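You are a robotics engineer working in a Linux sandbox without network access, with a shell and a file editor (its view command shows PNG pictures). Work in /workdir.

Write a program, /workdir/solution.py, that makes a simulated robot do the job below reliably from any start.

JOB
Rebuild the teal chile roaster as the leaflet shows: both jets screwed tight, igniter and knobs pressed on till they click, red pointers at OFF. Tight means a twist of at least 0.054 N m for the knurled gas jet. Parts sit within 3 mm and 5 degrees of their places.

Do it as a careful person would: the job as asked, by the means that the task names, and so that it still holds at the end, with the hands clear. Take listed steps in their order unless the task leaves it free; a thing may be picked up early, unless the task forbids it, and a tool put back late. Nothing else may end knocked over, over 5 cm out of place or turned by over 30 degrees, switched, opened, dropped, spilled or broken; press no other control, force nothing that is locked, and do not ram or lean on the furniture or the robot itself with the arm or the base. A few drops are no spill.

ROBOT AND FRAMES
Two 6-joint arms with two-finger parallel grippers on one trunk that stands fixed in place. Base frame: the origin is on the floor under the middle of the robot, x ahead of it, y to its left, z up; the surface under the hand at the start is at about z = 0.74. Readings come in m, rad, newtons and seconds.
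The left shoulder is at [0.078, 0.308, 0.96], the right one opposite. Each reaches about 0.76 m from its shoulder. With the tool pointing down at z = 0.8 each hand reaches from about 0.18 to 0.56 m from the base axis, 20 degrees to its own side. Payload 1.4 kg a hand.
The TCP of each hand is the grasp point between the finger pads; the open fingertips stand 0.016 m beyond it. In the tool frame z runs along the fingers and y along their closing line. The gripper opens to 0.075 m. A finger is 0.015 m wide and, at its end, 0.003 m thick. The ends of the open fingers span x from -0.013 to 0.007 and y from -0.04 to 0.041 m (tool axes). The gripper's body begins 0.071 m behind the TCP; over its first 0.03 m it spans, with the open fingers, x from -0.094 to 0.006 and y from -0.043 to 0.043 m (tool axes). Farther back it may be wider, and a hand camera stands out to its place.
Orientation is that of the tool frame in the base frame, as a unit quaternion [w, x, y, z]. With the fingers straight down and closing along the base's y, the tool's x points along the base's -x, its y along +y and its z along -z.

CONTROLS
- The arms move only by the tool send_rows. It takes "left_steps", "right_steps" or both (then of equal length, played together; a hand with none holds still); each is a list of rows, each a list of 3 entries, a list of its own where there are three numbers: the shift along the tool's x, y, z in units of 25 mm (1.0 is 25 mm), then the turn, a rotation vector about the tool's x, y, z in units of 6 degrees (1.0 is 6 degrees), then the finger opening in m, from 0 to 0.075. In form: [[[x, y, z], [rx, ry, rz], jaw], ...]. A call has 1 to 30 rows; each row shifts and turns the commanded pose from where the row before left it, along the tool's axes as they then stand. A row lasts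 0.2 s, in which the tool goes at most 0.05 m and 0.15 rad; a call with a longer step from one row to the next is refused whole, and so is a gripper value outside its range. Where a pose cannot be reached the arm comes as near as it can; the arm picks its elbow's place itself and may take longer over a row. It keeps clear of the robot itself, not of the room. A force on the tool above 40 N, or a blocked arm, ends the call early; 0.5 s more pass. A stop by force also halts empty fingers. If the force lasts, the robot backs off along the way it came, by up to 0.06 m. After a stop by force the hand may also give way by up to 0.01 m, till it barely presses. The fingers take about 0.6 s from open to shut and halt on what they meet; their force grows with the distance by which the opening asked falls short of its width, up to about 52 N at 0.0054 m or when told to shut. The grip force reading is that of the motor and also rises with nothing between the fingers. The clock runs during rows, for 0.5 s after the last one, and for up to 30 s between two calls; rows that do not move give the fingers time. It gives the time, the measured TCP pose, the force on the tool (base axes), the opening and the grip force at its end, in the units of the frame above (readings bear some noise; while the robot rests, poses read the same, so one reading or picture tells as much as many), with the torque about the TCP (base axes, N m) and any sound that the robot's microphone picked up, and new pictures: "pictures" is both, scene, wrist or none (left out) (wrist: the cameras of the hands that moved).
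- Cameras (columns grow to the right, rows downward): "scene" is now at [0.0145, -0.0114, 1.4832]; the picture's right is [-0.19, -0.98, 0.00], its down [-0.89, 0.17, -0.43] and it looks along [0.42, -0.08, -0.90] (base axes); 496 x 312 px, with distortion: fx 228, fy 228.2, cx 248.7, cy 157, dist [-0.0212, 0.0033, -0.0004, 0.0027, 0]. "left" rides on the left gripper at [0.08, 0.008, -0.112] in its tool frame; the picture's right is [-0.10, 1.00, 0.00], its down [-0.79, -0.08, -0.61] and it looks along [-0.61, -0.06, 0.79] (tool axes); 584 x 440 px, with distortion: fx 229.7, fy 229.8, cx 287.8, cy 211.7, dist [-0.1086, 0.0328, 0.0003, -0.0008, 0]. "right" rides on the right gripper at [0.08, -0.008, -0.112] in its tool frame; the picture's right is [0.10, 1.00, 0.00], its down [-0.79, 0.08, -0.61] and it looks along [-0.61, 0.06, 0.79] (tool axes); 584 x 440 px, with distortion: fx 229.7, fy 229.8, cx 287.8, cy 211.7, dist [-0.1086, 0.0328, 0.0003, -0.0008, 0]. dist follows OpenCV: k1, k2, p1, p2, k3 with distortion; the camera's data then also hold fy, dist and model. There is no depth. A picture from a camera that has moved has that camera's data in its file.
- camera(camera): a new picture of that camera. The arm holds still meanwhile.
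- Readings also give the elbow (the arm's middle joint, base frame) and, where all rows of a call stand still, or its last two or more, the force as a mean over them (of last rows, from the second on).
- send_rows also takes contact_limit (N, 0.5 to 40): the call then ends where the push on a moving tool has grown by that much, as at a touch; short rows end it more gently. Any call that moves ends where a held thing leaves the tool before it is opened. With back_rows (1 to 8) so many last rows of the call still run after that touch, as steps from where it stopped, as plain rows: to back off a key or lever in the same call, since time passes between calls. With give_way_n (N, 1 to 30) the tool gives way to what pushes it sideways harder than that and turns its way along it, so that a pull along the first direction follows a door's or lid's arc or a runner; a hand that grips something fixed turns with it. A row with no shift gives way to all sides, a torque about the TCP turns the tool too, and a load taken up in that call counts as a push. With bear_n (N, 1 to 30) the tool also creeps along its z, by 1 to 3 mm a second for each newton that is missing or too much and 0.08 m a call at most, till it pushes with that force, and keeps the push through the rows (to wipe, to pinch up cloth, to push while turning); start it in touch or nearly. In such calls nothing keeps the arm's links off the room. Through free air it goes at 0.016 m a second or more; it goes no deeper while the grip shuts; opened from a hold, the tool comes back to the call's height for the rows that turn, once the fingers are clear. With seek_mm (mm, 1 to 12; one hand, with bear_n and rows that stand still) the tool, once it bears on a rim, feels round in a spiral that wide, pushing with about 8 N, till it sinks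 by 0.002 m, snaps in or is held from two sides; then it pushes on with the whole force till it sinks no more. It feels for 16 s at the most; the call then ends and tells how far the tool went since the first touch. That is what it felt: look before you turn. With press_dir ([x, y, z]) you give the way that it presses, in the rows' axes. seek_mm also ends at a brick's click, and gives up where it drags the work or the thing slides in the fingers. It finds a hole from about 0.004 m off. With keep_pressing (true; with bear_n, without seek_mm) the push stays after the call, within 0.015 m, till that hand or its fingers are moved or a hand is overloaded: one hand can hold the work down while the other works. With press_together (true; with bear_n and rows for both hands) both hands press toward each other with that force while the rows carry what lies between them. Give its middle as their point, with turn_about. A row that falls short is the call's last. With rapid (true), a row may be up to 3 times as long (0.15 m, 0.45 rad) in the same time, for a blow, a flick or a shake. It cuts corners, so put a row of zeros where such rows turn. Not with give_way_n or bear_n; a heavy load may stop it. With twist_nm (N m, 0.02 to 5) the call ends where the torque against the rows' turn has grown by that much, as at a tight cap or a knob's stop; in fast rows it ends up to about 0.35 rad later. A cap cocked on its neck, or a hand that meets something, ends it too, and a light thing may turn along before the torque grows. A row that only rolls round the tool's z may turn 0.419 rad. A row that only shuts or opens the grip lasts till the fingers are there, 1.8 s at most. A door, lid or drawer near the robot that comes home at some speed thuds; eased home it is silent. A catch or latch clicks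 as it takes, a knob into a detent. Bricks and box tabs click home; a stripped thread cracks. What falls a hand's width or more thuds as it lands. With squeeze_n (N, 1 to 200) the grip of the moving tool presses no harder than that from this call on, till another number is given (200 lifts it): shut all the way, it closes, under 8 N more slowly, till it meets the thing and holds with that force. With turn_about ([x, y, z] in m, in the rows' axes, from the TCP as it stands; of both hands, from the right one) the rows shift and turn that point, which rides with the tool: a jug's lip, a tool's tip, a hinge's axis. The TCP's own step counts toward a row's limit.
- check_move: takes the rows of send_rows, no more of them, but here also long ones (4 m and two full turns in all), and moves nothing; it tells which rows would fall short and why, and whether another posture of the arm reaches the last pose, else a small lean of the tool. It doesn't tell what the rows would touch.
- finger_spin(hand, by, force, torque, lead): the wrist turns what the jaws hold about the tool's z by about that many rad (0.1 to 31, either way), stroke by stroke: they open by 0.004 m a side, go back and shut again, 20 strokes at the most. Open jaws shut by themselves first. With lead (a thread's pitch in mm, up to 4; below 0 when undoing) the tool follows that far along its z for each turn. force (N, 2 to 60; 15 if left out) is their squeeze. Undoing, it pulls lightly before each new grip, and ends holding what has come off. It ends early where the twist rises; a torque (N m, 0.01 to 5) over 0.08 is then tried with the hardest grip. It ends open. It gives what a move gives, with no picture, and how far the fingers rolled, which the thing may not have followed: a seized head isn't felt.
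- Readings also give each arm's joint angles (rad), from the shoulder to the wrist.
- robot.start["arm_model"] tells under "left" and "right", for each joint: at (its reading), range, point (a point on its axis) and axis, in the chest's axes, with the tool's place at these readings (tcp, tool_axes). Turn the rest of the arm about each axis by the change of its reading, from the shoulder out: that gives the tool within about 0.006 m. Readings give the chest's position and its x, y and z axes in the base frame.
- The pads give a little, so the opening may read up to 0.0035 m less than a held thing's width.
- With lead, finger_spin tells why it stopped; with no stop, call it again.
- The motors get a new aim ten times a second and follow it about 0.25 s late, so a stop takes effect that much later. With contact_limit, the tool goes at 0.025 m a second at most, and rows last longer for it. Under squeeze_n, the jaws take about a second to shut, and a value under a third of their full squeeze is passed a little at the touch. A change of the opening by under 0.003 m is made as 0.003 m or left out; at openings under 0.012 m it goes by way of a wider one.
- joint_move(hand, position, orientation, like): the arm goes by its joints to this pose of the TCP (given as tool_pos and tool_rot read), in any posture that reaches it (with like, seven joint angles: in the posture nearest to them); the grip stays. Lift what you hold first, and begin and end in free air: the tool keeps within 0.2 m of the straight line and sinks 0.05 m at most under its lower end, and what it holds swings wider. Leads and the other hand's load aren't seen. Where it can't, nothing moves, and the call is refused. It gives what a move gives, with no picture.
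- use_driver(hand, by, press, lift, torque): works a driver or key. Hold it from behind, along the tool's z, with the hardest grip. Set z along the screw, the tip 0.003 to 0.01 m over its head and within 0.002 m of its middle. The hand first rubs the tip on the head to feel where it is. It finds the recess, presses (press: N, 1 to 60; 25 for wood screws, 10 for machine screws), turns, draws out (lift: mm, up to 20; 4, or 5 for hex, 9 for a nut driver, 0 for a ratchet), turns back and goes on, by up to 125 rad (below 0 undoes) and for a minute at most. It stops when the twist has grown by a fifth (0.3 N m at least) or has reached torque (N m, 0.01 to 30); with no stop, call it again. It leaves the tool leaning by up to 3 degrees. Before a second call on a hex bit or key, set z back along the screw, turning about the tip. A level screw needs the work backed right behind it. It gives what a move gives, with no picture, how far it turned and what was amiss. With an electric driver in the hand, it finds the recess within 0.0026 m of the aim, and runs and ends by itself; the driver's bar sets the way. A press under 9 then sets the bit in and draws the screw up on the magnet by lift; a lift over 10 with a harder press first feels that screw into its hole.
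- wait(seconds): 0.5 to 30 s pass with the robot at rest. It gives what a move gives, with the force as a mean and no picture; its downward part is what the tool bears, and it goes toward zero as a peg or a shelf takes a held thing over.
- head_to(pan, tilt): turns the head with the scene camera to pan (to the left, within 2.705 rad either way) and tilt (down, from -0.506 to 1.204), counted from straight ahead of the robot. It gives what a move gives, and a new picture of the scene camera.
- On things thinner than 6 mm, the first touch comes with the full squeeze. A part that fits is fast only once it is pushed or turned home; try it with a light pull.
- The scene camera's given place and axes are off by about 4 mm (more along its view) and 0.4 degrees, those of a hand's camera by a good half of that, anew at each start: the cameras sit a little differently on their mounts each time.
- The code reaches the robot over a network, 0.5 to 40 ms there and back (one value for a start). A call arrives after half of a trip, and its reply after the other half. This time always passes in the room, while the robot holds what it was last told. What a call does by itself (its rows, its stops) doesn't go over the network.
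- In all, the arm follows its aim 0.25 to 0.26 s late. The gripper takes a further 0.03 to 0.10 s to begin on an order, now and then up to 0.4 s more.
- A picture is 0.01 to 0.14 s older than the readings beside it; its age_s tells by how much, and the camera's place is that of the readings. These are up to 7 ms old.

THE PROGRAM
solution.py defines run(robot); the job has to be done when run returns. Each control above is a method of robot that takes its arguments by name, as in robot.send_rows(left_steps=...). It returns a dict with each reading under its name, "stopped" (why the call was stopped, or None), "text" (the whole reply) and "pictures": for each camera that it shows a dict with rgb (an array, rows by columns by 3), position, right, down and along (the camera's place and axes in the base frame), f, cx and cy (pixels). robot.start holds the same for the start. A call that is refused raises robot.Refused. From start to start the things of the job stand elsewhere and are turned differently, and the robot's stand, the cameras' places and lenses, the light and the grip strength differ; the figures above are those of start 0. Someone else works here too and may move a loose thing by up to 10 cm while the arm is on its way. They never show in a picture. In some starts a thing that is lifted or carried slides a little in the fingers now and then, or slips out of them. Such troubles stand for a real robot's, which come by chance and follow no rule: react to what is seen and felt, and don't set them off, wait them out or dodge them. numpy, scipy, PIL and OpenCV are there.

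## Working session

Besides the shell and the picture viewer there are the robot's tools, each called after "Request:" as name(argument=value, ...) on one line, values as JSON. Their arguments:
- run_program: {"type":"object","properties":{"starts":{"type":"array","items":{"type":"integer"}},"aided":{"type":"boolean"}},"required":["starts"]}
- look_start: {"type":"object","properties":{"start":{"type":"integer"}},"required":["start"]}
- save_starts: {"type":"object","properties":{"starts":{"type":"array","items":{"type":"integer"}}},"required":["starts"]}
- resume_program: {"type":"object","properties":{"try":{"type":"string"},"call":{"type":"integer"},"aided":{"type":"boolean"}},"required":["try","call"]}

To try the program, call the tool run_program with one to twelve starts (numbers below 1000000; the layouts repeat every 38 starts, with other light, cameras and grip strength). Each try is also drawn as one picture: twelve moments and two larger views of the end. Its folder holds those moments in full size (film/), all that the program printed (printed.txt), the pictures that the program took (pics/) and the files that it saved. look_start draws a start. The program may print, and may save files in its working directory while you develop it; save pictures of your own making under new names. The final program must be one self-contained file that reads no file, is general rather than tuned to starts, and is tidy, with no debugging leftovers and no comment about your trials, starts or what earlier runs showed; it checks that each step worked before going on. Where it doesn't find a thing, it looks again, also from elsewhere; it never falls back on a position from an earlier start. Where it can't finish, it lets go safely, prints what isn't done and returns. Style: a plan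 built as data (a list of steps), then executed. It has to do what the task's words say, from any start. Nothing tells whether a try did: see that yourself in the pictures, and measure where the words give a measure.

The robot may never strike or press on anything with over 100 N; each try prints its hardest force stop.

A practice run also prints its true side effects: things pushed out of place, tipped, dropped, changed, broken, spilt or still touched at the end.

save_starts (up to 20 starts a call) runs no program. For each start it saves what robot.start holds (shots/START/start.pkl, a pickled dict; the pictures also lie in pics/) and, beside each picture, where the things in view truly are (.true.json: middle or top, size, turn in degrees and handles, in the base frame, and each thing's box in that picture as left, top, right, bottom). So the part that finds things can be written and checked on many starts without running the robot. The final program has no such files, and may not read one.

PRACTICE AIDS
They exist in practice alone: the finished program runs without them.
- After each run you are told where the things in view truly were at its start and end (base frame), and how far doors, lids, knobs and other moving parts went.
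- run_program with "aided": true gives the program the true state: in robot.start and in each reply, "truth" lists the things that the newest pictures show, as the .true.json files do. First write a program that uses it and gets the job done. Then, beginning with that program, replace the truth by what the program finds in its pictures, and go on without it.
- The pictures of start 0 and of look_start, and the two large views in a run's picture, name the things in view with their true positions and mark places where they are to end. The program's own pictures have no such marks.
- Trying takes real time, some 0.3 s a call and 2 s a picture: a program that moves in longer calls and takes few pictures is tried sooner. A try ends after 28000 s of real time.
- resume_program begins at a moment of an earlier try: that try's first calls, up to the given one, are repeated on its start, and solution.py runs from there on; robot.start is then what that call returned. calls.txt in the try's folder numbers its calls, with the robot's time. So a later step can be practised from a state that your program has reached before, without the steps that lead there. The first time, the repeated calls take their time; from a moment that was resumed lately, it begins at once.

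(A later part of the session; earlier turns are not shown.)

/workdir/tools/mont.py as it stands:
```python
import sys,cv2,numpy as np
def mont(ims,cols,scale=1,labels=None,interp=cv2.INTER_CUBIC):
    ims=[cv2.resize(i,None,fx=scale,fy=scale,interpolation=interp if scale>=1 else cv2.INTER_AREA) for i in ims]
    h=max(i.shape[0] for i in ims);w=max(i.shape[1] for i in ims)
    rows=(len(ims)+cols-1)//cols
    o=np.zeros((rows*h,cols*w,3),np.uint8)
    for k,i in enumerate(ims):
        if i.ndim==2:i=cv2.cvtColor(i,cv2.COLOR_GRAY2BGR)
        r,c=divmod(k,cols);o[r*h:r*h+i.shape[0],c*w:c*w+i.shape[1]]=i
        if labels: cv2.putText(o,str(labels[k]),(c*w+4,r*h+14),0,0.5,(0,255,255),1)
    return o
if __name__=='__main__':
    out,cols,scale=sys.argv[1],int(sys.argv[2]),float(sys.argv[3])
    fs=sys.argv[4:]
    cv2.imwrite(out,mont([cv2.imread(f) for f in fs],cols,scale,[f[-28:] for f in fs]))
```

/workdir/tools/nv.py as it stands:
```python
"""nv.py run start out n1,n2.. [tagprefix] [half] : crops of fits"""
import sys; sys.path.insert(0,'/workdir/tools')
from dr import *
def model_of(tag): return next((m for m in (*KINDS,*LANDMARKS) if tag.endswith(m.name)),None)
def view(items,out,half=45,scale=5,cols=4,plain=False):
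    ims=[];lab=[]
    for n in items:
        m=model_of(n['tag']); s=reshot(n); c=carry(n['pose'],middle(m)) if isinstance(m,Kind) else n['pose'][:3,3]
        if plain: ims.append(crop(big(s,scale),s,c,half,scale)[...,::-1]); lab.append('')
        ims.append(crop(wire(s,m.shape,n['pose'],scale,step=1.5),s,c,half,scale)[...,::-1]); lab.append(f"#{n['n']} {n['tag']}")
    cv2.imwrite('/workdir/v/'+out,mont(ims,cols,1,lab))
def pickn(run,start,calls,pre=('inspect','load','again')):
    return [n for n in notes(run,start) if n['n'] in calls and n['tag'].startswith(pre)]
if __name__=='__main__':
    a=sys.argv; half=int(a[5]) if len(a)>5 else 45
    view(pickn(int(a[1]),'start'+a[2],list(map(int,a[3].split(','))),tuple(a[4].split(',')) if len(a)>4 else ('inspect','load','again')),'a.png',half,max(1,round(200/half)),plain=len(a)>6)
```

```bash
cd /workdir; for s in 123 128 132 135 150; do echo "## $s"; grep -h "roasting screen\|handle\|confirm\|verdict\|lowered\|poised" runs/057_start$s/log.txt | awk '/lay the screen|station/{f=1} {print}' | sed -n '/again roasting/,$p' | tac | sed '/verdict.*/!b' | tac | tail -n 22 | sed 's/([-0-9. ]*| yaw[^)]*)//' | cut -c1-175; done
```

```text
## 123
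#902 t1620 confirm [ 0.2 -0.2  1.2] 0.62 -2.66
#902 t1620 verdict True True [2.1 0.1 0. ] 0
#940 t1697 poised (0.2 0.1 19.6 | 0.1 -0.1 -0.1) [0. 0.] w38.2 bend 0.99
#946 t1710 lowered (0.7 -0.1 0.3 | 0.0 0.0 0.2) 0.34 w38.2 bend 1.03
#955 t1722 confirm [ 0.5 -0.   0.5] 0.10 1.28
#955 t1722 verdict True True [2.2 1.  0. ] 0
#976 t1759 again roasting screen  s0.68 n600 | err [ 5.1 -0.1 -2.5] tilt 0 dyaw -1.9
#976 t1759 handle 0.92 (-3.3 -2.8 1.2 | 0.5 0.3 2.5)
#986 t1780 load roasting screen  s0.50 n615 (-5.3 2.7 7.5 | 3.5 -0.0 2.8) | err [-4.1  1.3  1.8] rel [ 1.4 -1.4  1.8] true [-35.   -9.5  86. ] tilt 0 dyaw -4.2
#990 t1790 poised (-0.0 -1.3 8.0 | -0.1 0.0 0.1) [0. 0.] w61.6 bend 0.97
#994 t1799 lowered (2.0 -0.7 2.4 | -0.4 -0.6 0.1) 0.00 w61.6 bend 0.99
#1001 t1814 again roasting screen  s0.61 n545 | err [-2.9  1.1  0.5] rel [ 0.2 -1.   0.5] true [-35.7   1.5  70. ] tilt 0 dyaw 0.2
#1001 t1814 handle 0.86 (1.6 1.7 0.9 | -0.0 0.5 -1.5)
#1009 t1830 load roasting screen  s0.54 n616 (-1.9 -0.1 5.1 | -1.5 -1.7 -0.6) | err [-0.6  0.7 -1.1] rel [-1.8 -0.4 -1.1] true [ -1.9 -34.7  88. ] tilt 0 dyaw 0.2
#1014 t1839 load roasting screen  s0.70 n671 (0.9 -0.9 -3.0 | 1.1 1.1 0.1) | err [-2.3  0.1  1.2] rel [0.  0.2 1.2] true [ -1.9 -34.7  87. ] tilt 0 dyaw -0.6
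#1018 t1848 poised (0.6 0.2 8.5 | -0.0 0.1 -0.1) [0. 0.] w61.4 bend 2.08
#1021 t1855 lowered (0.1 0.2 0.1 | 0.1 -0.1 -0.1) 0.00 w61.4 bend 2.10
#1027 t1862 handle 0.79 (-0.9 2.7 1.1 | -0.1 -0.0 0.3)
#1030 t1864 inspect roasting screen  s0.80 n638 | err [-2.   0.7  0.4] rel [-0.2 -0.2  0.4] true [ -1.  -36.7  70. ] tilt 0 dyaw 0.0
#1033 t1868 inspect roasting screen  s0.64 n626 | err [-3.   0.7  1.1] rel [ 0.8 -0.2  1.1] true [ -1.  -36.7  70. ] tilt 0 dyaw -0.1
#1033 t1868 confirm [-0.2 -0.8  0.9] 0.56 0.31
#1033 t1868 verdict True True [-1.  -0.7 -0.5] 0
## 128
#926 t1642 poised (0.5 -0.0 8.2 | -0.0 -0.1 -0.2) [0. 0.] w61.4 bend 2.03
#930 t1651 lowered (-0.3 0.3 0.8 | -0.0 -0.1 0.2) 0.00 w61.4 bend 2.05
#936 t1658 handle 0.83 (2.4 -4.4 1.0 | 0.3 0.0 1.2)
#939 t1661 inspect roasting screen  s0.79 n622 | err [-2.  -0.6  0.7] rel [-0.4 -0.4  0.7] true [  2.4 -37.7  70. ] tilt 0 dyaw -0.6
#942 t1665 inspect roasting screen  s0.80 n629 | err [-1.7 -0.7  0.7] rel [-0.2 -0.5  0.7] true [  2.4 -37.7  70. ] tilt 0 dyaw -0.4
#942 t1665 confirm [ 1.8 -2.1  0.2] 0.49 0.36
#945 t1669 inspect roasting screen  s0.81 n643 | err [-2.4 -1.2  1.4] rel [-1.  -1.1  1.4] true [  2.4 -37.7  70. ] tilt 0 dyaw -0.5
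#948 t1672 inspect roasting screen  s0.75 n596 | err [-1.3 -1.   0.2] rel [ 0.1 -0.7  0.2] true [  2.4 -37.7  70. ] tilt 0 dyaw -0.2
#948 t1672 confirm [ 1.9 -2.3  0. ] 0.29 0.48
#948 t1672 verdict False True [ 2.4 -1.7 -0.5] 0
#948 t1672 TROUBLE the roasting screen does not sit right
#951 t1676 again roasting screen  s0.74 n457 | err [-1.6 -0.7  1.6] rel [-0.1 -0.6  1.6] true [  2.4 -37.7  70. ] tilt 0 dyaw -0.7
#951 t1676 handle 0.85 (-0.6 -1.2 1.2 | 0.2 -0.0 0.9)
#959 t1689 load roasting screen  s0.72 n399 (-2.5 0.6 -0.3 | 0.2 0.7 1.7) | err [-1.2 -1.1  3.3] rel [ 0.4 -1.1  3.3] true [  2.  -33.7  85. ] tilt 1 dyaw -1.6
#964 t1702 load roasting screen  s0.71 n690 (1.7 2.8 -0.0 | -0.5 -0.7 -0.7) | err [-2.4  1.6  3. ] rel [-1.   1.5  3. ] true [  2.  -33.7  85. ] tilt 1 dyaw -0.9
#968 t1710 poised (-0.6 0.2 9.3 | 0.0 0.1 0.1) [0. 0.] w61.4 bend 1.40
#972 t1719 lowered (-0.2 2.4 2.7 | 0.7 -0.0 -0.1) 0.00 w61.4 bend 1.43
#978 t1726 handle 0.79 (0.2 -3.6 -0.1 | 0.1 -0.0 0.4)
#981 t1730 inspect roasting screen  s0.82 n652 | err [-1.8 -0.4  1.3] rel [-0.2 -0.4  1.3] true [  1.1 -34.8  70. ] tilt 0 dyaw -0.2
#984 t1733 inspect roasting screen  s0.81 n638 | err [-1.5 -0.7  1. ] rel [ 0.1 -0.6  1. ] true [  1.1 -34.8  70. ] tilt 0 dyaw 0.1
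#984 t1733 confirm [1.1 0.6 0.6] 0.57 -0.16
#984 t1733 verdict True True [ 1.1  1.2 -0.5] 0
## 132
#988 t1828 verdict False False [2.2 2.6 0. ] 0
#1005 t1862 poised (-1.1 1.0 18.3 | -0.0 0.3 0.1) [0. 0.] w37.4 bend 2.13
#1010 t1873 lowered (-2.2 0.8 6.8 | 0.1 0.6 0.2) 6.84 w37.4 bend 2.16
#1019 t1884 confirm [ 0.5 -0.3  1. ] 0.81 0.60
#1019 t1884 verdict True True [2.3 1.6 0. ] 0
#1040 t1922 again roasting screen  s0.78 n595 | err [1.9 3.8 1. ] tilt 0 dyaw -0.8
#1040 t1922 handle 0.88 (-2.3 -1.4 1.1 | -0.1 0.0 0.7)
#1051 t1944 load roasting screen  s0.43 n606 (-1.4 1.6 1.6 | 0.9 1.6 1.5) | err [-0.7  3.8  3.2] rel [-0.1 -0.2  3.2] true [  1.4 -37.8  75. ] tilt 1 dyaw -2.0
#1056 t1953 load roasting screen  s0.75 n654 (3.3 2.2 0.5 | -0.5 -1.0 -0.9) | err [-2.1  6.2  0.8] rel [-1.5  2.2  0.8] true [  1.4 -37.8  75. ] tilt 1 dyaw -0.9
#1060 t1962 poised (0.2 -0.6 9.3 | 0.1 -0.0 -0.1) [0. 0.] w61.3 bend 2.24
#1061 t1964 lowered (0.1 -0.0 -0.2 | -0.1 -0.0 -0.0) 0.00 w61.3 bend 2.26
#1067 t1972 handle 0.71 (2.3 -4.8 1.0 | 0.2 0.0 1.5)
#1070 t1976 inspect roasting screen  s0.73 n599 | err [-1.4  3.   0.3] rel [-0.3 -0.8  0.3] true [  1.4 -37.8  70. ] tilt 0 dyaw -0.2
#1073 t1982 inspect roasting screen  s0.72 n602 | err [-1.4  2.7  0.7] rel [-0.2 -1.1  0.7] true [  1.4 -37.8  70. ] tilt 0 dyaw -0.3
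#1073 t1982 confirm [ 0.3 -3.   0.1] 0.75 1.02
#1076 t1987 inspect roasting screen  s0.70 n667 | err [-2.6  3.3  1.8] rel [-1.6 -0.6  1.8] true [  1.4 -37.8  70. ] tilt 0 dyaw -0.9
#1079 t1991 inspect roasting screen  s0.68 n592 | err [-1.6  3.1  0.2] rel [-0.6 -0.7  0.2] true [  1.4 -37.8  70. ] tilt 0 dyaw -0.5
#1079 t1991 confirm [ 0.3 -2.8 -0.2] 0.57 0.91
#1079 t1991 verdict False True [ 1.4 -1.8 -0.5] 0
#1079 t1991 TROUBLE the roasting screen does not sit right
#1082 t1997 again roasting screen  s0.61 n467 | err [-1.1  3.   1.5] rel [ 0.1 -0.8  1.5] true [  1.4 -37.8  70. ] tilt 0 dyaw -0.6
#1082 t1997 handle 0.74 (-0.3 -1.7 0.4 | 0.1 -0.0 0.9)
## 135
#937 t1702 lowered (1.1 0.8 1.2 | 0.1 -0.2 0.2) 1.21 w37.0 bend 1.05
#946 t1715 confirm [-0.8 -0.2  1.4] 0.99 -0.42
#946 t1715 verdict True True [1.6 0.6 0. ] 0
#968 t1757 again roasting screen  s0.78 n585 | err [ 3.1 -0.6  0.5] tilt 0 dyaw -1.4
#968 t1757 handle 0.90 (-3.7 -2.3 1.7 | -0.0 0.7 0.8)
#979 t1778 load roasting screen  s0.50 n624 (-1.9 0.7 2.8 | 1.1 0.4 1.3) | err [1.5 0.5 2.2] rel [ 1.3 -0.   2.2] true [  3.2 -32.   89. ] tilt 1 dyaw -2.9
#984 t1788 load roasting screen  s0.72 n622 (4.6 1.2 -1.3 | -0.8 -1.8 -1.9) | err [-2.1  2.1  0.5] rel [-2.1  1.6  0.5] true [  3.2 -32.   89. ] tilt 1 dyaw -1.0
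#988 t1797 poised (1.0 0.3 10.0 | 0.1 -0.2 -0.0) [0. 0.] w61.4 bend 2.14
#992 t1806 lowered (1.4 0.6 1.8 | 0.1 -0.3 -0.3) 0.00 w61.4 bend 2.17
#998 t1813 handle 0.78 (2.5 -3.5 0.5 | 0.2 -0.0 1.2)
#1001 t1817 inspect roasting screen  s0.68 n620 | err [-0.6  0.9 -0.4] rel [-0.4  0.4 -0.4] true [  3.6 -36.9  70. ] tilt 0 dyaw -0.8
#1004 t1821 inspect roasting screen  s0.67 n663 | err [-0.   1.3  0.9] rel [0.1 0.9 0.9] true [  3.6 -36.9  70. ] tilt 0 dyaw -0.9
#1004 t1821 confirm [ 3.4 -0.   0.4] 0.65 0.22
#1007 t1825 inspect roasting screen  s0.72 n657 | err [-1.   1.1  1.1] rel [-1.   0.6  1.1] true [  3.6 -36.9  70. ] tilt 0 dyaw -1.1
#1010 t1828 inspect roasting screen  s0.65 n603 | err [-0.2  1.2 -0. ] rel [-0.2  0.6 -0. ] true [  3.6 -36.9  70. ] tilt 0 dyaw -0.7
#1010 t1828 confirm [ 3.3 -0.2 -0.2] 0.21 0.37
#1010 t1828 verdict False False [ 3.6 -0.9 -0.5] 0
#1010 t1828 TROUBLE the roasting screen does not sit right
#1013 t1834 again roasting screen  s0.66 n476 | err [-0.4  0.3  2.4] rel [-0.  -0.4  2.4] true [  3.6 -36.9  70. ] tilt 0 dyaw -1.3
#1013 t1834 handle 0.74 (-0.8 -0.4 1.3 | 0.3 -0.0 1.3)
#1021 t1848 load roasting screen  s0.70 n405 (-4.1 0.4 1.7 | 0.8 0.3 1.8) | err [-0.2  0.2  3.6] rel [ 0.2 -0.6  3.6] true [  3.4 -34.9  84. ] tilt 1 dyaw -1.2
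#1026 t1860 load roasting screen  s0.65 n686 (1.7 2.3 0.5 | -0.9 -0.8 -0.7) | err [-1.4  2.2  2.5] rel [-1.2  1.4  2.5] true [  3.4 -34.9  84. ] tilt 1 dyaw -0.5
## 150
#977 t1734 poised (-0.4 -1.2 9.5 | 0.0 -0.1 0.2) [0. 0.] w61.3 bend 1.29
#981 t1743 lowered (-0.2 2.1 1.6 | 0.2 0.1 0.0) 0.00 w61.3 bend 1.31
#987 t1750 handle 0.87 (-1.8 -4.0 0.7 | 0.6 0.0 -1.1)
#990 t1755 inspect roasting screen  s0.74 n630 | err [-2.5  0.   1.9] rel [ 0.4 -0.3  1.9] true [  1.1 -35.8  70. ] tilt 0 dyaw -1.3
#993 t1759 inspect roasting screen  s0.71 n660 | err [-1.9  0.2  1.1] rel [0.9 0.1 1.1] true [  1.1 -35.8  70. ] tilt 0 dyaw -1.0
#993 t1759 confirm [2.8 0.2 0.6] 0.91 -1.87
#996 t1763 inspect roasting screen  s0.80 n658 | err [-3.2 -0.   2.3] rel [-0.5 -0.2  2.3] true [  1.1 -35.8  70. ] tilt 0 dyaw -1.4
#999 t1766 inspect roasting screen  s0.68 n597 | err [-2.3 -0.   1.3] rel [ 0.2 -0.3  1.3] true [  1.1 -35.8  70. ] tilt 0 dyaw -1.2
#999 t1766 confirm [2.6 0.1 0.8] 0.78 -1.98
#999 t1766 verdict False True [ 1.1  0.2 -0.5] 0
#999 t1766 TROUBLE the roasting screen does not sit right
#1002 t1771 again roasting screen  s0.65 n485 | err [-2.6  0.9  1.4] rel [0.2 0.7 1.4] true [  1.1 -35.8  70. ] tilt 0 dyaw -1.0
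#1002 t1771 handle 0.84 (-0.5 -1.9 1.1 | 0.1 -0.0 -0.3)
#1010 t1785 load roasting screen  s0.69 n412 (0.4 0.9 0.4 | 0.4 0.2 0.4) | err [-3.1  0.7  2.4] rel [-0.2  0.4  2.4] true [  1.1 -35.8  86. ] tilt 0 dyaw -1.5
#1015 t1797 load roasting screen  s0.70 n685 (1.3 1.6 -0.0 | -0.5 0.0 -0.5) | err [-4.2  2.1  2.1] rel [-1.2  1.9  2.1] true [  1.1 -35.8  86. ] tilt 0 dyaw -1.1
#1019 t1807 poised (-0.5 0.1 10.2 | 0.1 -0.1 0.1) [0. 0.] w61.3 bend 1.27
#1023 t1816 lowered (0.1 2.4 2.6 | 0.5 -0.2 -0.4) 0.00 w61.3 bend 1.30
#1029 t1823 handle 0.88 (1.2 -3.5 0.6 | 0.4 0.0 1.0)
#1032 t1828 inspect roasting screen  s0.77 n629 | err [-1.9 -0.1  1.5] rel [ 1.  -0.4  1.5] true [  0.1 -35.8  70. ] tilt 0 dyaw -0.4
#1035 t1832 inspect roasting screen  s0.68 n660 | err [-1.6  0.5  1.3] rel [1.4 0.3 1.3] true [  0.1 -35.8  70. ] tilt 0 dyaw -0.4
#1035 t1832 confirm [1.3 0.6 0.8] 0.99 -0.36
#1035 t1832 verdict True True [ 0.1  0.2 -0.5] 0
```

```bash
cd /workdir; for s in 115 117 119 123 125 128 130 132 134 135 148 150; do echo "## $s"; grep -h "inspect gas knob\|load gas knob" runs/057_start$s/log.txt | sed 's/([-0-9. ]*| yaw[^)]*)//; s/| err \[[^]]*\]//' | cut -c1-150; done; grep -n "def true_roaster" -A8 tools/dv.py
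```

```text
## 115
#1016 t1929 load gas knob  s0.85 n112 (-0.8 0.1 -0.2 | -0.2 0.9 -0.2)  rel [-1.9  1.   2.6] true [-139.5   52.9   27. ] tilt 1 dyaw 0.5
## 117
## 119
#888 t1585 load gas knob  s0.71 n124 (0.2 0.1 -0.6 | -0.8 0.3 1.0)  rel [-2.4  4.   3.4] true [-139.9   55.9   26. ] tilt 0 dyaw 2.2
#916 t1638 inspect gas knob  s0.76 n126  rel [-1.5  5.4  5. ] true [-138.7   54.     3. ] tilt 0 dyaw 2.1
#919 t1644 inspect gas knob  s0.89 n96  rel [-1.   2.3  1.2] true [-138.7   54.     3. ] tilt 0 dyaw 0.4
#949 t1695 load gas knob  s0.59 n119 (0.3 0.2 -0.3 | -0.1 0.8 0.1)  rel [-3.4  0.9  4.1] true [-138.1  -55.3   24. ] tilt 1 dyaw 0.4
#966 t1725 inspect gas knob  s0.90 n104  rel [-2.7  1.9  3.5] true [-138.1  -56.3    3. ] tilt 0 dyaw 1.6
#969 t1729 inspect gas knob  s0.88 n86  rel [-2.5  0.6  2. ] true [-138.1  -56.3    3. ] tilt 0 dyaw 1.3
## 123
#883 t1584 load gas knob  s0.88 n125 (-0.4 -0.1 1.4 | -0.0 2.9 0.4)  rel [-2.9 -0.9  1.4] true [-140.5   64.2   27. ] tilt 1 dyaw 3.2
#899 t1612 inspect gas knob  s0.89 n92  rel [-1.8 -1.5  2.5] true [-137.8   56.1    3. ] tilt 0 dyaw 2.2
#902 t1620 inspect gas knob  s0.92 n113  rel [-2.1 -0.4  1.2] true [-137.8   56.1    3. ] tilt 0 dyaw -0.0
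#936 t1688 load gas knob  s0.61 n123 (-0.4 0.2 0.1 | -0.8 -0.5 -0.2)  rel [-1.4 -1.6  0.8] true [-142.7  -55.8   28. ] tilt 0 dyaw -0.8
#952 t1718 inspect gas knob  s0.78 n124  rel [-1.3 -3.2  2.8] true [-137.7  -55.     3. ] tilt 0 dyaw 0.2
#955 t1722 inspect gas knob  s0.89 n121  rel [-1.7 -1.   0.5] true [-137.7  -55.     3. ] tilt 0 dyaw -0.2
## 125
#925 t1668 load gas knob  s0.71 n123 (0.4 -0.4 -0.5 | 0.1 0.8 -0.0)  rel [-2.2  1.4  1.9] true [-139.   57.   28.] tilt 1 dyaw 0.3
#938 t1691 inspect gas knob  s0.74 n123  rel [-2.4  1.8  2. ] true [-137.8   55.     3. ] tilt 0 dyaw 0.4
#941 t1696 inspect gas knob  s0.87 n100  rel [-2.2  1.   1.2] true [-137.8   55.     3. ] tilt 0 dyaw -0.6
#969 t1747 load gas knob  s0.93 n112 (-0.3 0.1 -0.3 | -0.6 0.8 -0.1)  rel [-3.3 -0.4  3.1] true [-134.1  -55.    28. ] tilt 1 dyaw -0.6
#984 t1773 inspect gas knob  s0.85 n107  rel [-2.2  0.7  2.8] true [-138.1  -55.3    3. ] tilt 0 dyaw 1.4
#987 t1778 inspect gas knob  s0.94 n88  rel [-2.  -0.2  1.8] true [-138.1  -55.3    3. ] tilt 0 dyaw 0.8
## 128
#801 t1409 load gas knob  s0.70 n130 (-0.0 -0.0 -0.9 | 0.2 1.2 0.1)  rel [-2.9  0.3  2. ] true [-139.1   55.    27. ] tilt 1 dyaw -0.8
#834 t1472 inspect gas knob  s0.90 n104  rel [-2.6  3.5  3.3] true [-138.    54.1    3. ] tilt 0 dyaw 1.8
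#837 t1477 inspect gas knob  s0.78 n101  rel [-2.1  1.8  1.2] true [-138.    54.1    3. ] tilt 0 dyaw 1.0
#868 t1534 load gas knob  s0.80 n128 (0.0 0.1 -0.1 | 0.7 -0.6 1.0)  rel [-4.1 -1.7  8. ] true [-136.7  -54.3   22. ] tilt 1 dyaw 1.5
#884 t1564 inspect gas knob  s0.90 n104  rel [-4.3  2.   5.1] true [-136.5  -55.3    3. ] tilt 0 dyaw 2.2
#887 t1569 inspect gas knob  s0.79 n102  rel [-3.7 -0.3  1.9] true [-136.5  -55.3    3. ] tilt 0 dyaw 0.6
## 130
#923 t1676 load gas knob  s0.79 n123 (0.6 0.3 -0.2 | -0.3 0.8 0.6)  rel [-2.8  1.7  2.5] true [-140.1   56.    24. ] tilt 1 dyaw 0.6
#957 t1743 inspect gas knob  s0.80 n124  rel [-2.2  3.7  4.6] true [-138.2   54.7    3. ] tilt 0 dyaw -2.4
#960 t1748 inspect gas knob  s0.80 n102  rel [-2.   1.6  1.7] true [-138.2   54.7    3. ] tilt 0 dyaw -2.7
#993 t1808 load gas knob  s0.58 n126 (-0.1 0.3 -0.5 | 0.0 0.6 0.1)  rel [-3.7  0.   2.7] true [-136.4  -54.6   23. ] tilt 1 dyaw 0.2
#1027 t1875 inspect gas knob  s0.81 n126  rel [-3.8  1.7  4.9] true [-137.5  -55.4    3. ] tilt 0 dyaw -3.1
#1030 t1880 inspect gas knob  s0.80 n98  rel [-3.1 -0.5  2.6] true [-137.5  -55.4    3. ] tilt 0 dyaw -3.7
## 132
#895 t1662 load gas knob  s0.69 n126 (0.9 0.0 -0.6 | -0.0 0.4 0.3)  rel [-2.9  1.9  3.9] true [-141.1   54.8   24. ] tilt 1 dyaw -1.5
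#909 t1686 inspect gas knob  s0.82 n123  rel [-4.5  1.8  4.1] true [-136.2   56.3    3. ] tilt 0 dyaw 0.8
#912 t1691 inspect gas knob  s0.77 n96  rel [-3.8 -0.   1.8] true [-136.2   56.3    3. ] tilt 0 dyaw -0.3
#947 t1757 load gas knob  s0.73 n114 (0.2 0.3 -0.4 | -0.6 1.4 1.3)  rel [-5.2 -2.   4.1] true [-136.5  -55.3   20. ] tilt 1 dyaw -1.0
#979 t1818 inspect gas knob  s0.88 n124  rel [-3.9 -0.2  4.2] true [-137.8  -53.4    3. ] tilt 0 dyaw 1.3
#982 t1822 inspect gas knob  s0.70 n104  rel [-3.5 -1.6  2.3] true [-137.8  -53.4    3. ] tilt 0 dyaw 0.9
#985 t1825 inspect gas knob  s0.75 n132  rel [-5.6 -2.4  5.3] true [-137.8  -53.4    3. ] tilt 0 dyaw 0.8
#988 t1828 inspect gas knob  s0.64 n89  rel [-4.1 -2.4  4.1] true [-137.8  -53.4    3. ] tilt 0 dyaw 0.9
#1001 t1853 load gas knob  s0.53 n126 (0.1 0.1 0.1 | 0.3 -1.3 -0.2)  rel [-5.8 -1.2  6.8] true [-134.6  -55.1   22. ] tilt 1 dyaw 1.4
#1016 t1880 inspect gas knob  s0.90 n103  rel [-4.5  0.5  6.6] true [-137.6  -54.4    3. ] tilt 0 dyaw 1.5
#1019 t1884 inspect gas knob  s0.64 n106  rel [-1.6 -2.   1. ] true [-137.6  -54.4    3. ] tilt 0 dyaw 1.2
## 134
#985 t1858 load gas knob  s0.74 n129 (0.5 -0.2 -0.3 | -0.2 0.3 -0.7)  rel [-1.6  1.9  2.4] true [-133.8   57.2   21. ] tilt 1 dyaw -1.3
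#1001 t1888 inspect gas knob  s0.78 n124  rel [-1.7  3.9  3.7] true [-139.3   53.9    3. ] tilt 0 dyaw 0.6
#1004 t1894 inspect gas knob  s0.79 n101  rel [-1.   2.2  1.5] true [-139.3   53.9    3. ] tilt 0 dyaw -0.4
## 135
#868 t1572 load gas knob  s0.75 n128 (0.8 0.2 -0.5 | -1.4 -1.3 0.3)  rel [-2.6  2.9  4.2] true [-138.8   53.    29. ] tilt 2 dyaw 0.5
#897 t1626 inspect gas knob  s0.82 n123  rel [-2.8  2.9  3.9] true [-137.9   55.1    3. ] tilt 0 dyaw 1.1
#900 t1632 inspect gas knob  s0.87 n99  rel [-2.   0.9  1.3] true [-137.9   55.1    3. ] tilt 0 dyaw -0.1
#928 t1682 load gas knob  s0.76 n126 (-0.8 -0.3 0.1 | 1.8 -0.3 2.5)  rel [-0.7 -0.2  1.5] true [-140.   -58.5   34. ] tilt 1 dyaw -0.6
#943 t1710 inspect gas knob  s0.79 n107  rel [-2.4  0.6  2.6] true [-138.3  -55.4    3. ] tilt 0 dyaw -0.3
#946 t1715 inspect gas knob  s0.83 n102  rel [-2.2 -0.6  1.4] true [-138.3  -55.4    3. ] tilt 0 dyaw -0.6
## 148
#917 t1678 load gas knob  s0.70 n128 (0.2 -0.2 -0.4 | 1.0 0.5 -0.8)  rel [-2.4 -0.2  2.1] true [-136.8   57.1   27. ] tilt 3 dyaw 1.9
#946 t1733 inspect gas knob  s0.83 n124  rel [-3.   1.4  3.5] true [-137.8   56.     3. ] tilt 0 dyaw 0.7
#949 t1738 inspect gas knob  s0.92 n101  rel [-2.4 -0.3  1.3] true [-137.8   56.     3. ] tilt 0 dyaw -0.3
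#976 t1785 load gas knob  s0.58 n120 (0.8 0.4 -0.4 | -0.5 1.0 -0.1)  rel [-2.  -0.9  2.2] true [-137.   -54.1   27. ] tilt 1 dyaw -0.9
#1010 t1850 inspect gas knob  s0.78 n107  rel [-1.2 -0.7  2. ] true [-139.   -54.2    3. ] tilt 0 dyaw -1.7
#1013 t1855 inspect gas knob  s0.89 n104  rel [-1.5 -1.2  1.7] true [-139.   -54.2    3. ] tilt 0 dyaw -0.8
## 150
#797 t1408 load gas knob  s0.75 n118 (-0.9 -0.3 -0.4 | 0.2 0.4 0.3)  rel [-2.5  1.2  2.5] true [-138.8   57.1   24. ] tilt 0 dyaw 0.6
#813 t1436 inspect gas knob  s0.81 n107  rel [-2.1  3.   2.1] true [-137.9   54.1    3. ] tilt 0 dyaw -0.2
#816 t1440 inspect gas knob  s0.84 n102  rel [-1.9  1.7  0.9] true [-137.9   54.1    3. ] tilt 0 dyaw -0.8
#853 t1507 load gas knob  s0.51 n121 (0.4 0.2 0.0 | -0.3 1.7 -0.2)  rel [-4.1  0.3  3.3] true [-140.6  -52.9   22. ] tilt 1 dyaw -1.0
#887 t1572 inspect gas knob  s0.82 n108  rel [-2.5  1.4  3.3] true [-137.7  -56.     3. ] tilt 0 dyaw -1.2
#890 t1576 inspect gas knob  s0.87 n104  rel [-2.7  0.3  2.1] true [-137.7  -56.     3. ] tilt 0 dyaw -0.6
11:def true_roaster(truth):
12-    t=[t for t in truth if t['name']=='chile roaster'][0]
13-    return at(t['centre'][0]*1000,t['centre'][1]*1000,800,t['yaw']+90)@at(21.7,0,0)
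14-def dots(im,px,col,scale,r=6):
15-    for q in px:
16-        if np.isfinite(q).all() and abs(q).max()<2000: cv2.circle(im,tuple((((q+.5)*scale-.5)*8).round().astype(int)),r,col,-1,cv2.LINE_AA,3)
17-def big(shot,scale=2,gamma=0.75): return cv2.resize((255*(shot.rgb/255.)**gamma).astype(np.uint8),None,fx=scale,fy=scale,interpolation=cv2.INTER_CUBIC)
18-def draw(shot,model,pose,scale=2,im=None):
19-    im=big(shot,scale) if im is None else im
```

```bash
cd /workdir/tools; cat > /tmp/v1.py <<'E'
from nv import *
view(pickn(57,'start117',[648,651,670],('study','again'))[:8],'a.png',70,3,4)
E
PYTHONPATH=$PYTHONPATH:/workdir/tools python /tmp/v1.py; cd ..; python tools/lg.py 057 115 1 385 560 | cut -c1-150 | grep -v "missing\|poised\|reached" | head -70
```

```text
##### 057_start115
#388 screw 1113 0.18 0.08 13.70 (1.2 -0.2 1.0 | -0.1 -0.2 1.9)
#393 screw 1121 0.17 0.08 14.10 (1.6 -0.7 -1.2 | 0.1 0.1 1.6)
#396 ===== do_step press in the igniter real 1461 cpu 16
#399 sight roaster s0.41 n106 (1.6 -0.4 -1.2 | 0.1 0.3 -0.1) 3.21 | err (-3.6 -1.7 0.0 | 0.0 0.0 0.1)
#405 study igniter (440.1 -284.5 745.9 | yaw 89.7 tilt 90.0) 1.76 | err [-2.9 -4.5 -0.2] tilt 90
#405 route 56.70 right (440.1 -284.5 745.9 | yaw 89.7 tilt 90.0) (431.3 -268.4 758.0 | yaw -0.4 tilt 40.0)
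#408 again igniter s0.71 n71 | err [-11.9 -5.1 3. ] tilt 90
#413 gripped 0.00 31.50 (0.4 0.3 0.3 | 0.0 -0.3 0.0)
#413 TROUBLE the fingers did not close on the part
#419 sight roaster s0.33 n98 (1.1 0.1 -1.4 | -0.1 0.7 -0.2) 5.40 | err (-3.7 -1.5 0.0 | 0.0 0.0 0.0)
#426 study igniter (442.7 -282.2 745.8 | yaw 90.5 tilt 90.0) 1.78 | err [-3.4 -5.2 -0.2] tilt 90
#426 route 287.01 right (442.7 -282.2 745.8 | yaw 90.5 tilt 90.0) (431.9 -266.3 754.6 | yaw 0.4 tilt 50.0)
#426 rake inf None None
#426 TROUBLE no finger gets behind the igniter
#431 again roasting screen s0.92 n400 | err [-0.5 -6.1 -3.5] tilt 0 dyaw -0.9
#431 again pan support s0.91 n53 | err [-4. -3.6 0.3] tilt 0 dyaw 0.2
#431 again pan support s0.92 n68 | err [-4. -3.9 0.3] tilt 0 dyaw 0.2
#431 again pan support s0.99 n68 | err [-3.9 -4.2 0.4] tilt 0 dyaw -0.1
#431 again pan support s0.87 n67 | err [-4.2 -3.6 0.3] tilt 0 dyaw -0.1
#434 sight roaster s0.42 n166 (0.5 -0.1 -1.9 | -0.5 0.5 -0.1) 2.72 | err (-3.8 -1.4 0.0 | 0.0 0.0 0.0)
#440 study igniter (442.5 -281.1 745.9 | yaw 90.2 tilt 89.9) 1.77 | err [-3.6 -4.1 -0.1] tilt 90
#440 route 64.63 right (442.5 -281.1 745.9 | yaw 90.2 tilt 89.9) (433.6 -265.2 758.0 | yaw 0.0 tilt 40.0)
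#443 again igniter s0.71 n73 | err [-11.8 -4.4 2.7] tilt 90
#448 gripped 0.00 31.50 (1.3 -0.6 1.7 | -0.2 -0.2 -0.2)
#448 TROUBLE the fingers did not close on the part
#454 sight roaster s0.41 n104 (-0.2 0.6 -0.1 | 0.1 0.2 -0.0) 1.08 | err (-3.8 -1.5 0.0 | 0.0 0.0 0.0)
#461 study igniter (444.7 -277.0 745.8 | yaw 88.8 tilt 90.0) 1.80 | err [-4. -5. -0.2] tilt 90
#461 route 55.85 right (444.7 -277.0 745.8 | yaw 88.8 tilt 90.0) (438.1 -260.8 758.0 | yaw -1.3 tilt 40.0)
#464 again igniter s0.73 n70 | err [-11.6 -5.1 2.5] tilt 90
#470 gripped 0.00 31.50 (1.4 1.0 1.3 | 0.3 -0.2 0.4)
#470 TROUBLE the fingers did not close on the part
#476 again pan support s0.94 n66 | err [-4. -4.8 0.4] tilt 0 dyaw 0.6
#476 again pan support s0.86 n74 | err [-5.7 -5.5 0.5] tilt 0 dyaw 0.3
#476 again pan support s0.95 n75 | err [-3.4 -6. 0.4] tilt 0 dyaw 0.2
#476 again pan support s0.89 n72 | err [-3.6 -5.3 0.5] tilt 0 dyaw 0.7
#479 sight roaster s0.44 n131 (0.6 1.1 -0.2 | 0.1 0.2 -0.2) 2.15 | err (-4.0 -1.5 0.0 | 0.0 0.0 0.0)
#485 study igniter (446.8 -266.5 745.9 | yaw 77.1 tilt 89.9) 1.79 | err [-3.6 -5. -0.2] tilt 90
#485 route 72.55 right (446.8 -266.5 745.9 | yaw 77.1 tilt 89.9) (441.6 -250.7 758.0 | yaw 1.8 tilt 40.0)
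#488 again igniter s0.74 n78 | err [-7.2 -5.1 1.4] tilt 90
#492 gripped 0.00 31.50 (0.5 0.3 -0.0 | -0.0 -0.2 0.0)
#492 TROUBLE the fingers did not close on the part
#498 sight roaster s0.47 n125 (1.4 -1.0 -1.3 | -0.1 0.8 -0.1) 8.88 | err (-4.3 -1.2 0.0 | 0.0 0.0 0.0)
#504 study igniter (473.4 -237.2 745.9 | yaw 104.5 tilt 90.0) 1.39 | err [-2.6 -5.7 -0.1] tilt 90
#504 route 535.23 right (473.4 -237.2 745.9 | yaw 104.5 tilt 90.0) (457.8 -222.9 755.4 | yaw 7.4 tilt 54.6)
#504 rake 21.96 (460.2 -210.7 762.2 | yaw -23.3 tilt 18.0) (-42.0 0.4 0.0 | yaw 0.0 tilt 0.0)
#507 again igniter s0.92 n53 | err [-3.8 -3. 0. ] tilt 90
#517 again igniter s0.94 n49 | err [-3.8 -2.3 0. ] tilt 90
#520 sight roaster s0.42 n302 (-1.2 1.5 -1.5 | -0.0 0.2 0.1) 4.52 | err (-4.2 -1.3 0.0 | 0.0 0.0 0.0)
#526 study igniter (420.4 -244.9 745.8 | yaw 99.7 tilt 90.0) 1.76 | err [-3.3 -4.1 -0.2] tilt 90
#526 route 48.73 right (420.4 -244.9 745.8 | yaw 99.7 tilt 90.0) (421.1 -228.5 757.5 | yaw -176.0 tilt 0.0)
#529 again igniter s0.77 n77 | err [-3.6 -5.7 -0.1] tilt 90
#534 gripped 31.20 31.50 (0.6 0.1 0.5 | -0.1 -0.1 0.0)
#535 station 198.96 False (281.0 -240.0 746.0 | yaw 0.0 tilt 90.0)
#538 load igniter s0.81 n64 (2.2 -1.2 1.0 | -0.6 -0.2 0.2) | err [-5.2 -2.5 2.6] tilt 90
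#546 lowered (0.6 -0.2 1.3 | 0.0 -0.4 0.3) 1.29 w31.2 bend 2.24
#549 route 23.73 right (281.7 -240.1 746.0 | yaw 0.3 tilt 90.0) (308.2 -240.0 757.3 | yaw 0.3 tilt 30.0)
#552 again igniter s0.71 n61 | err [-8.1 -4.3 -0.2] tilt 90
#558 gripped 10.60 10.60 (-0.1 -0.9 2.5 | -0.0 0.2 -0.1)
Traceback (most recent call last):
  File "/workdir/tools/dr.py", line 92, in go
    if body: body(B(REC[0]))
             ~~~~^^^^^^^^^^^
  File "/workdir/tools/dr.py", line 123, in body
    core.persist(b,do_step,PLAN[k])
    ~~~~~~~~~~~~^^^^^^^^^^^^^^^^^^^
  File "/workdir/tools/dr.py", line 89, in logged
    say('=====',work.__name__,*[s.name for s in a],'real %.0f cpu %.0f'%(time.time()-T0,time.process_time())); DEADLINE[0]=REC[0].t+CAP[0] if CAP[0] e
                                                                                                                                                      
  File "/workdir/tools/core.py", line 2617, in persist
```

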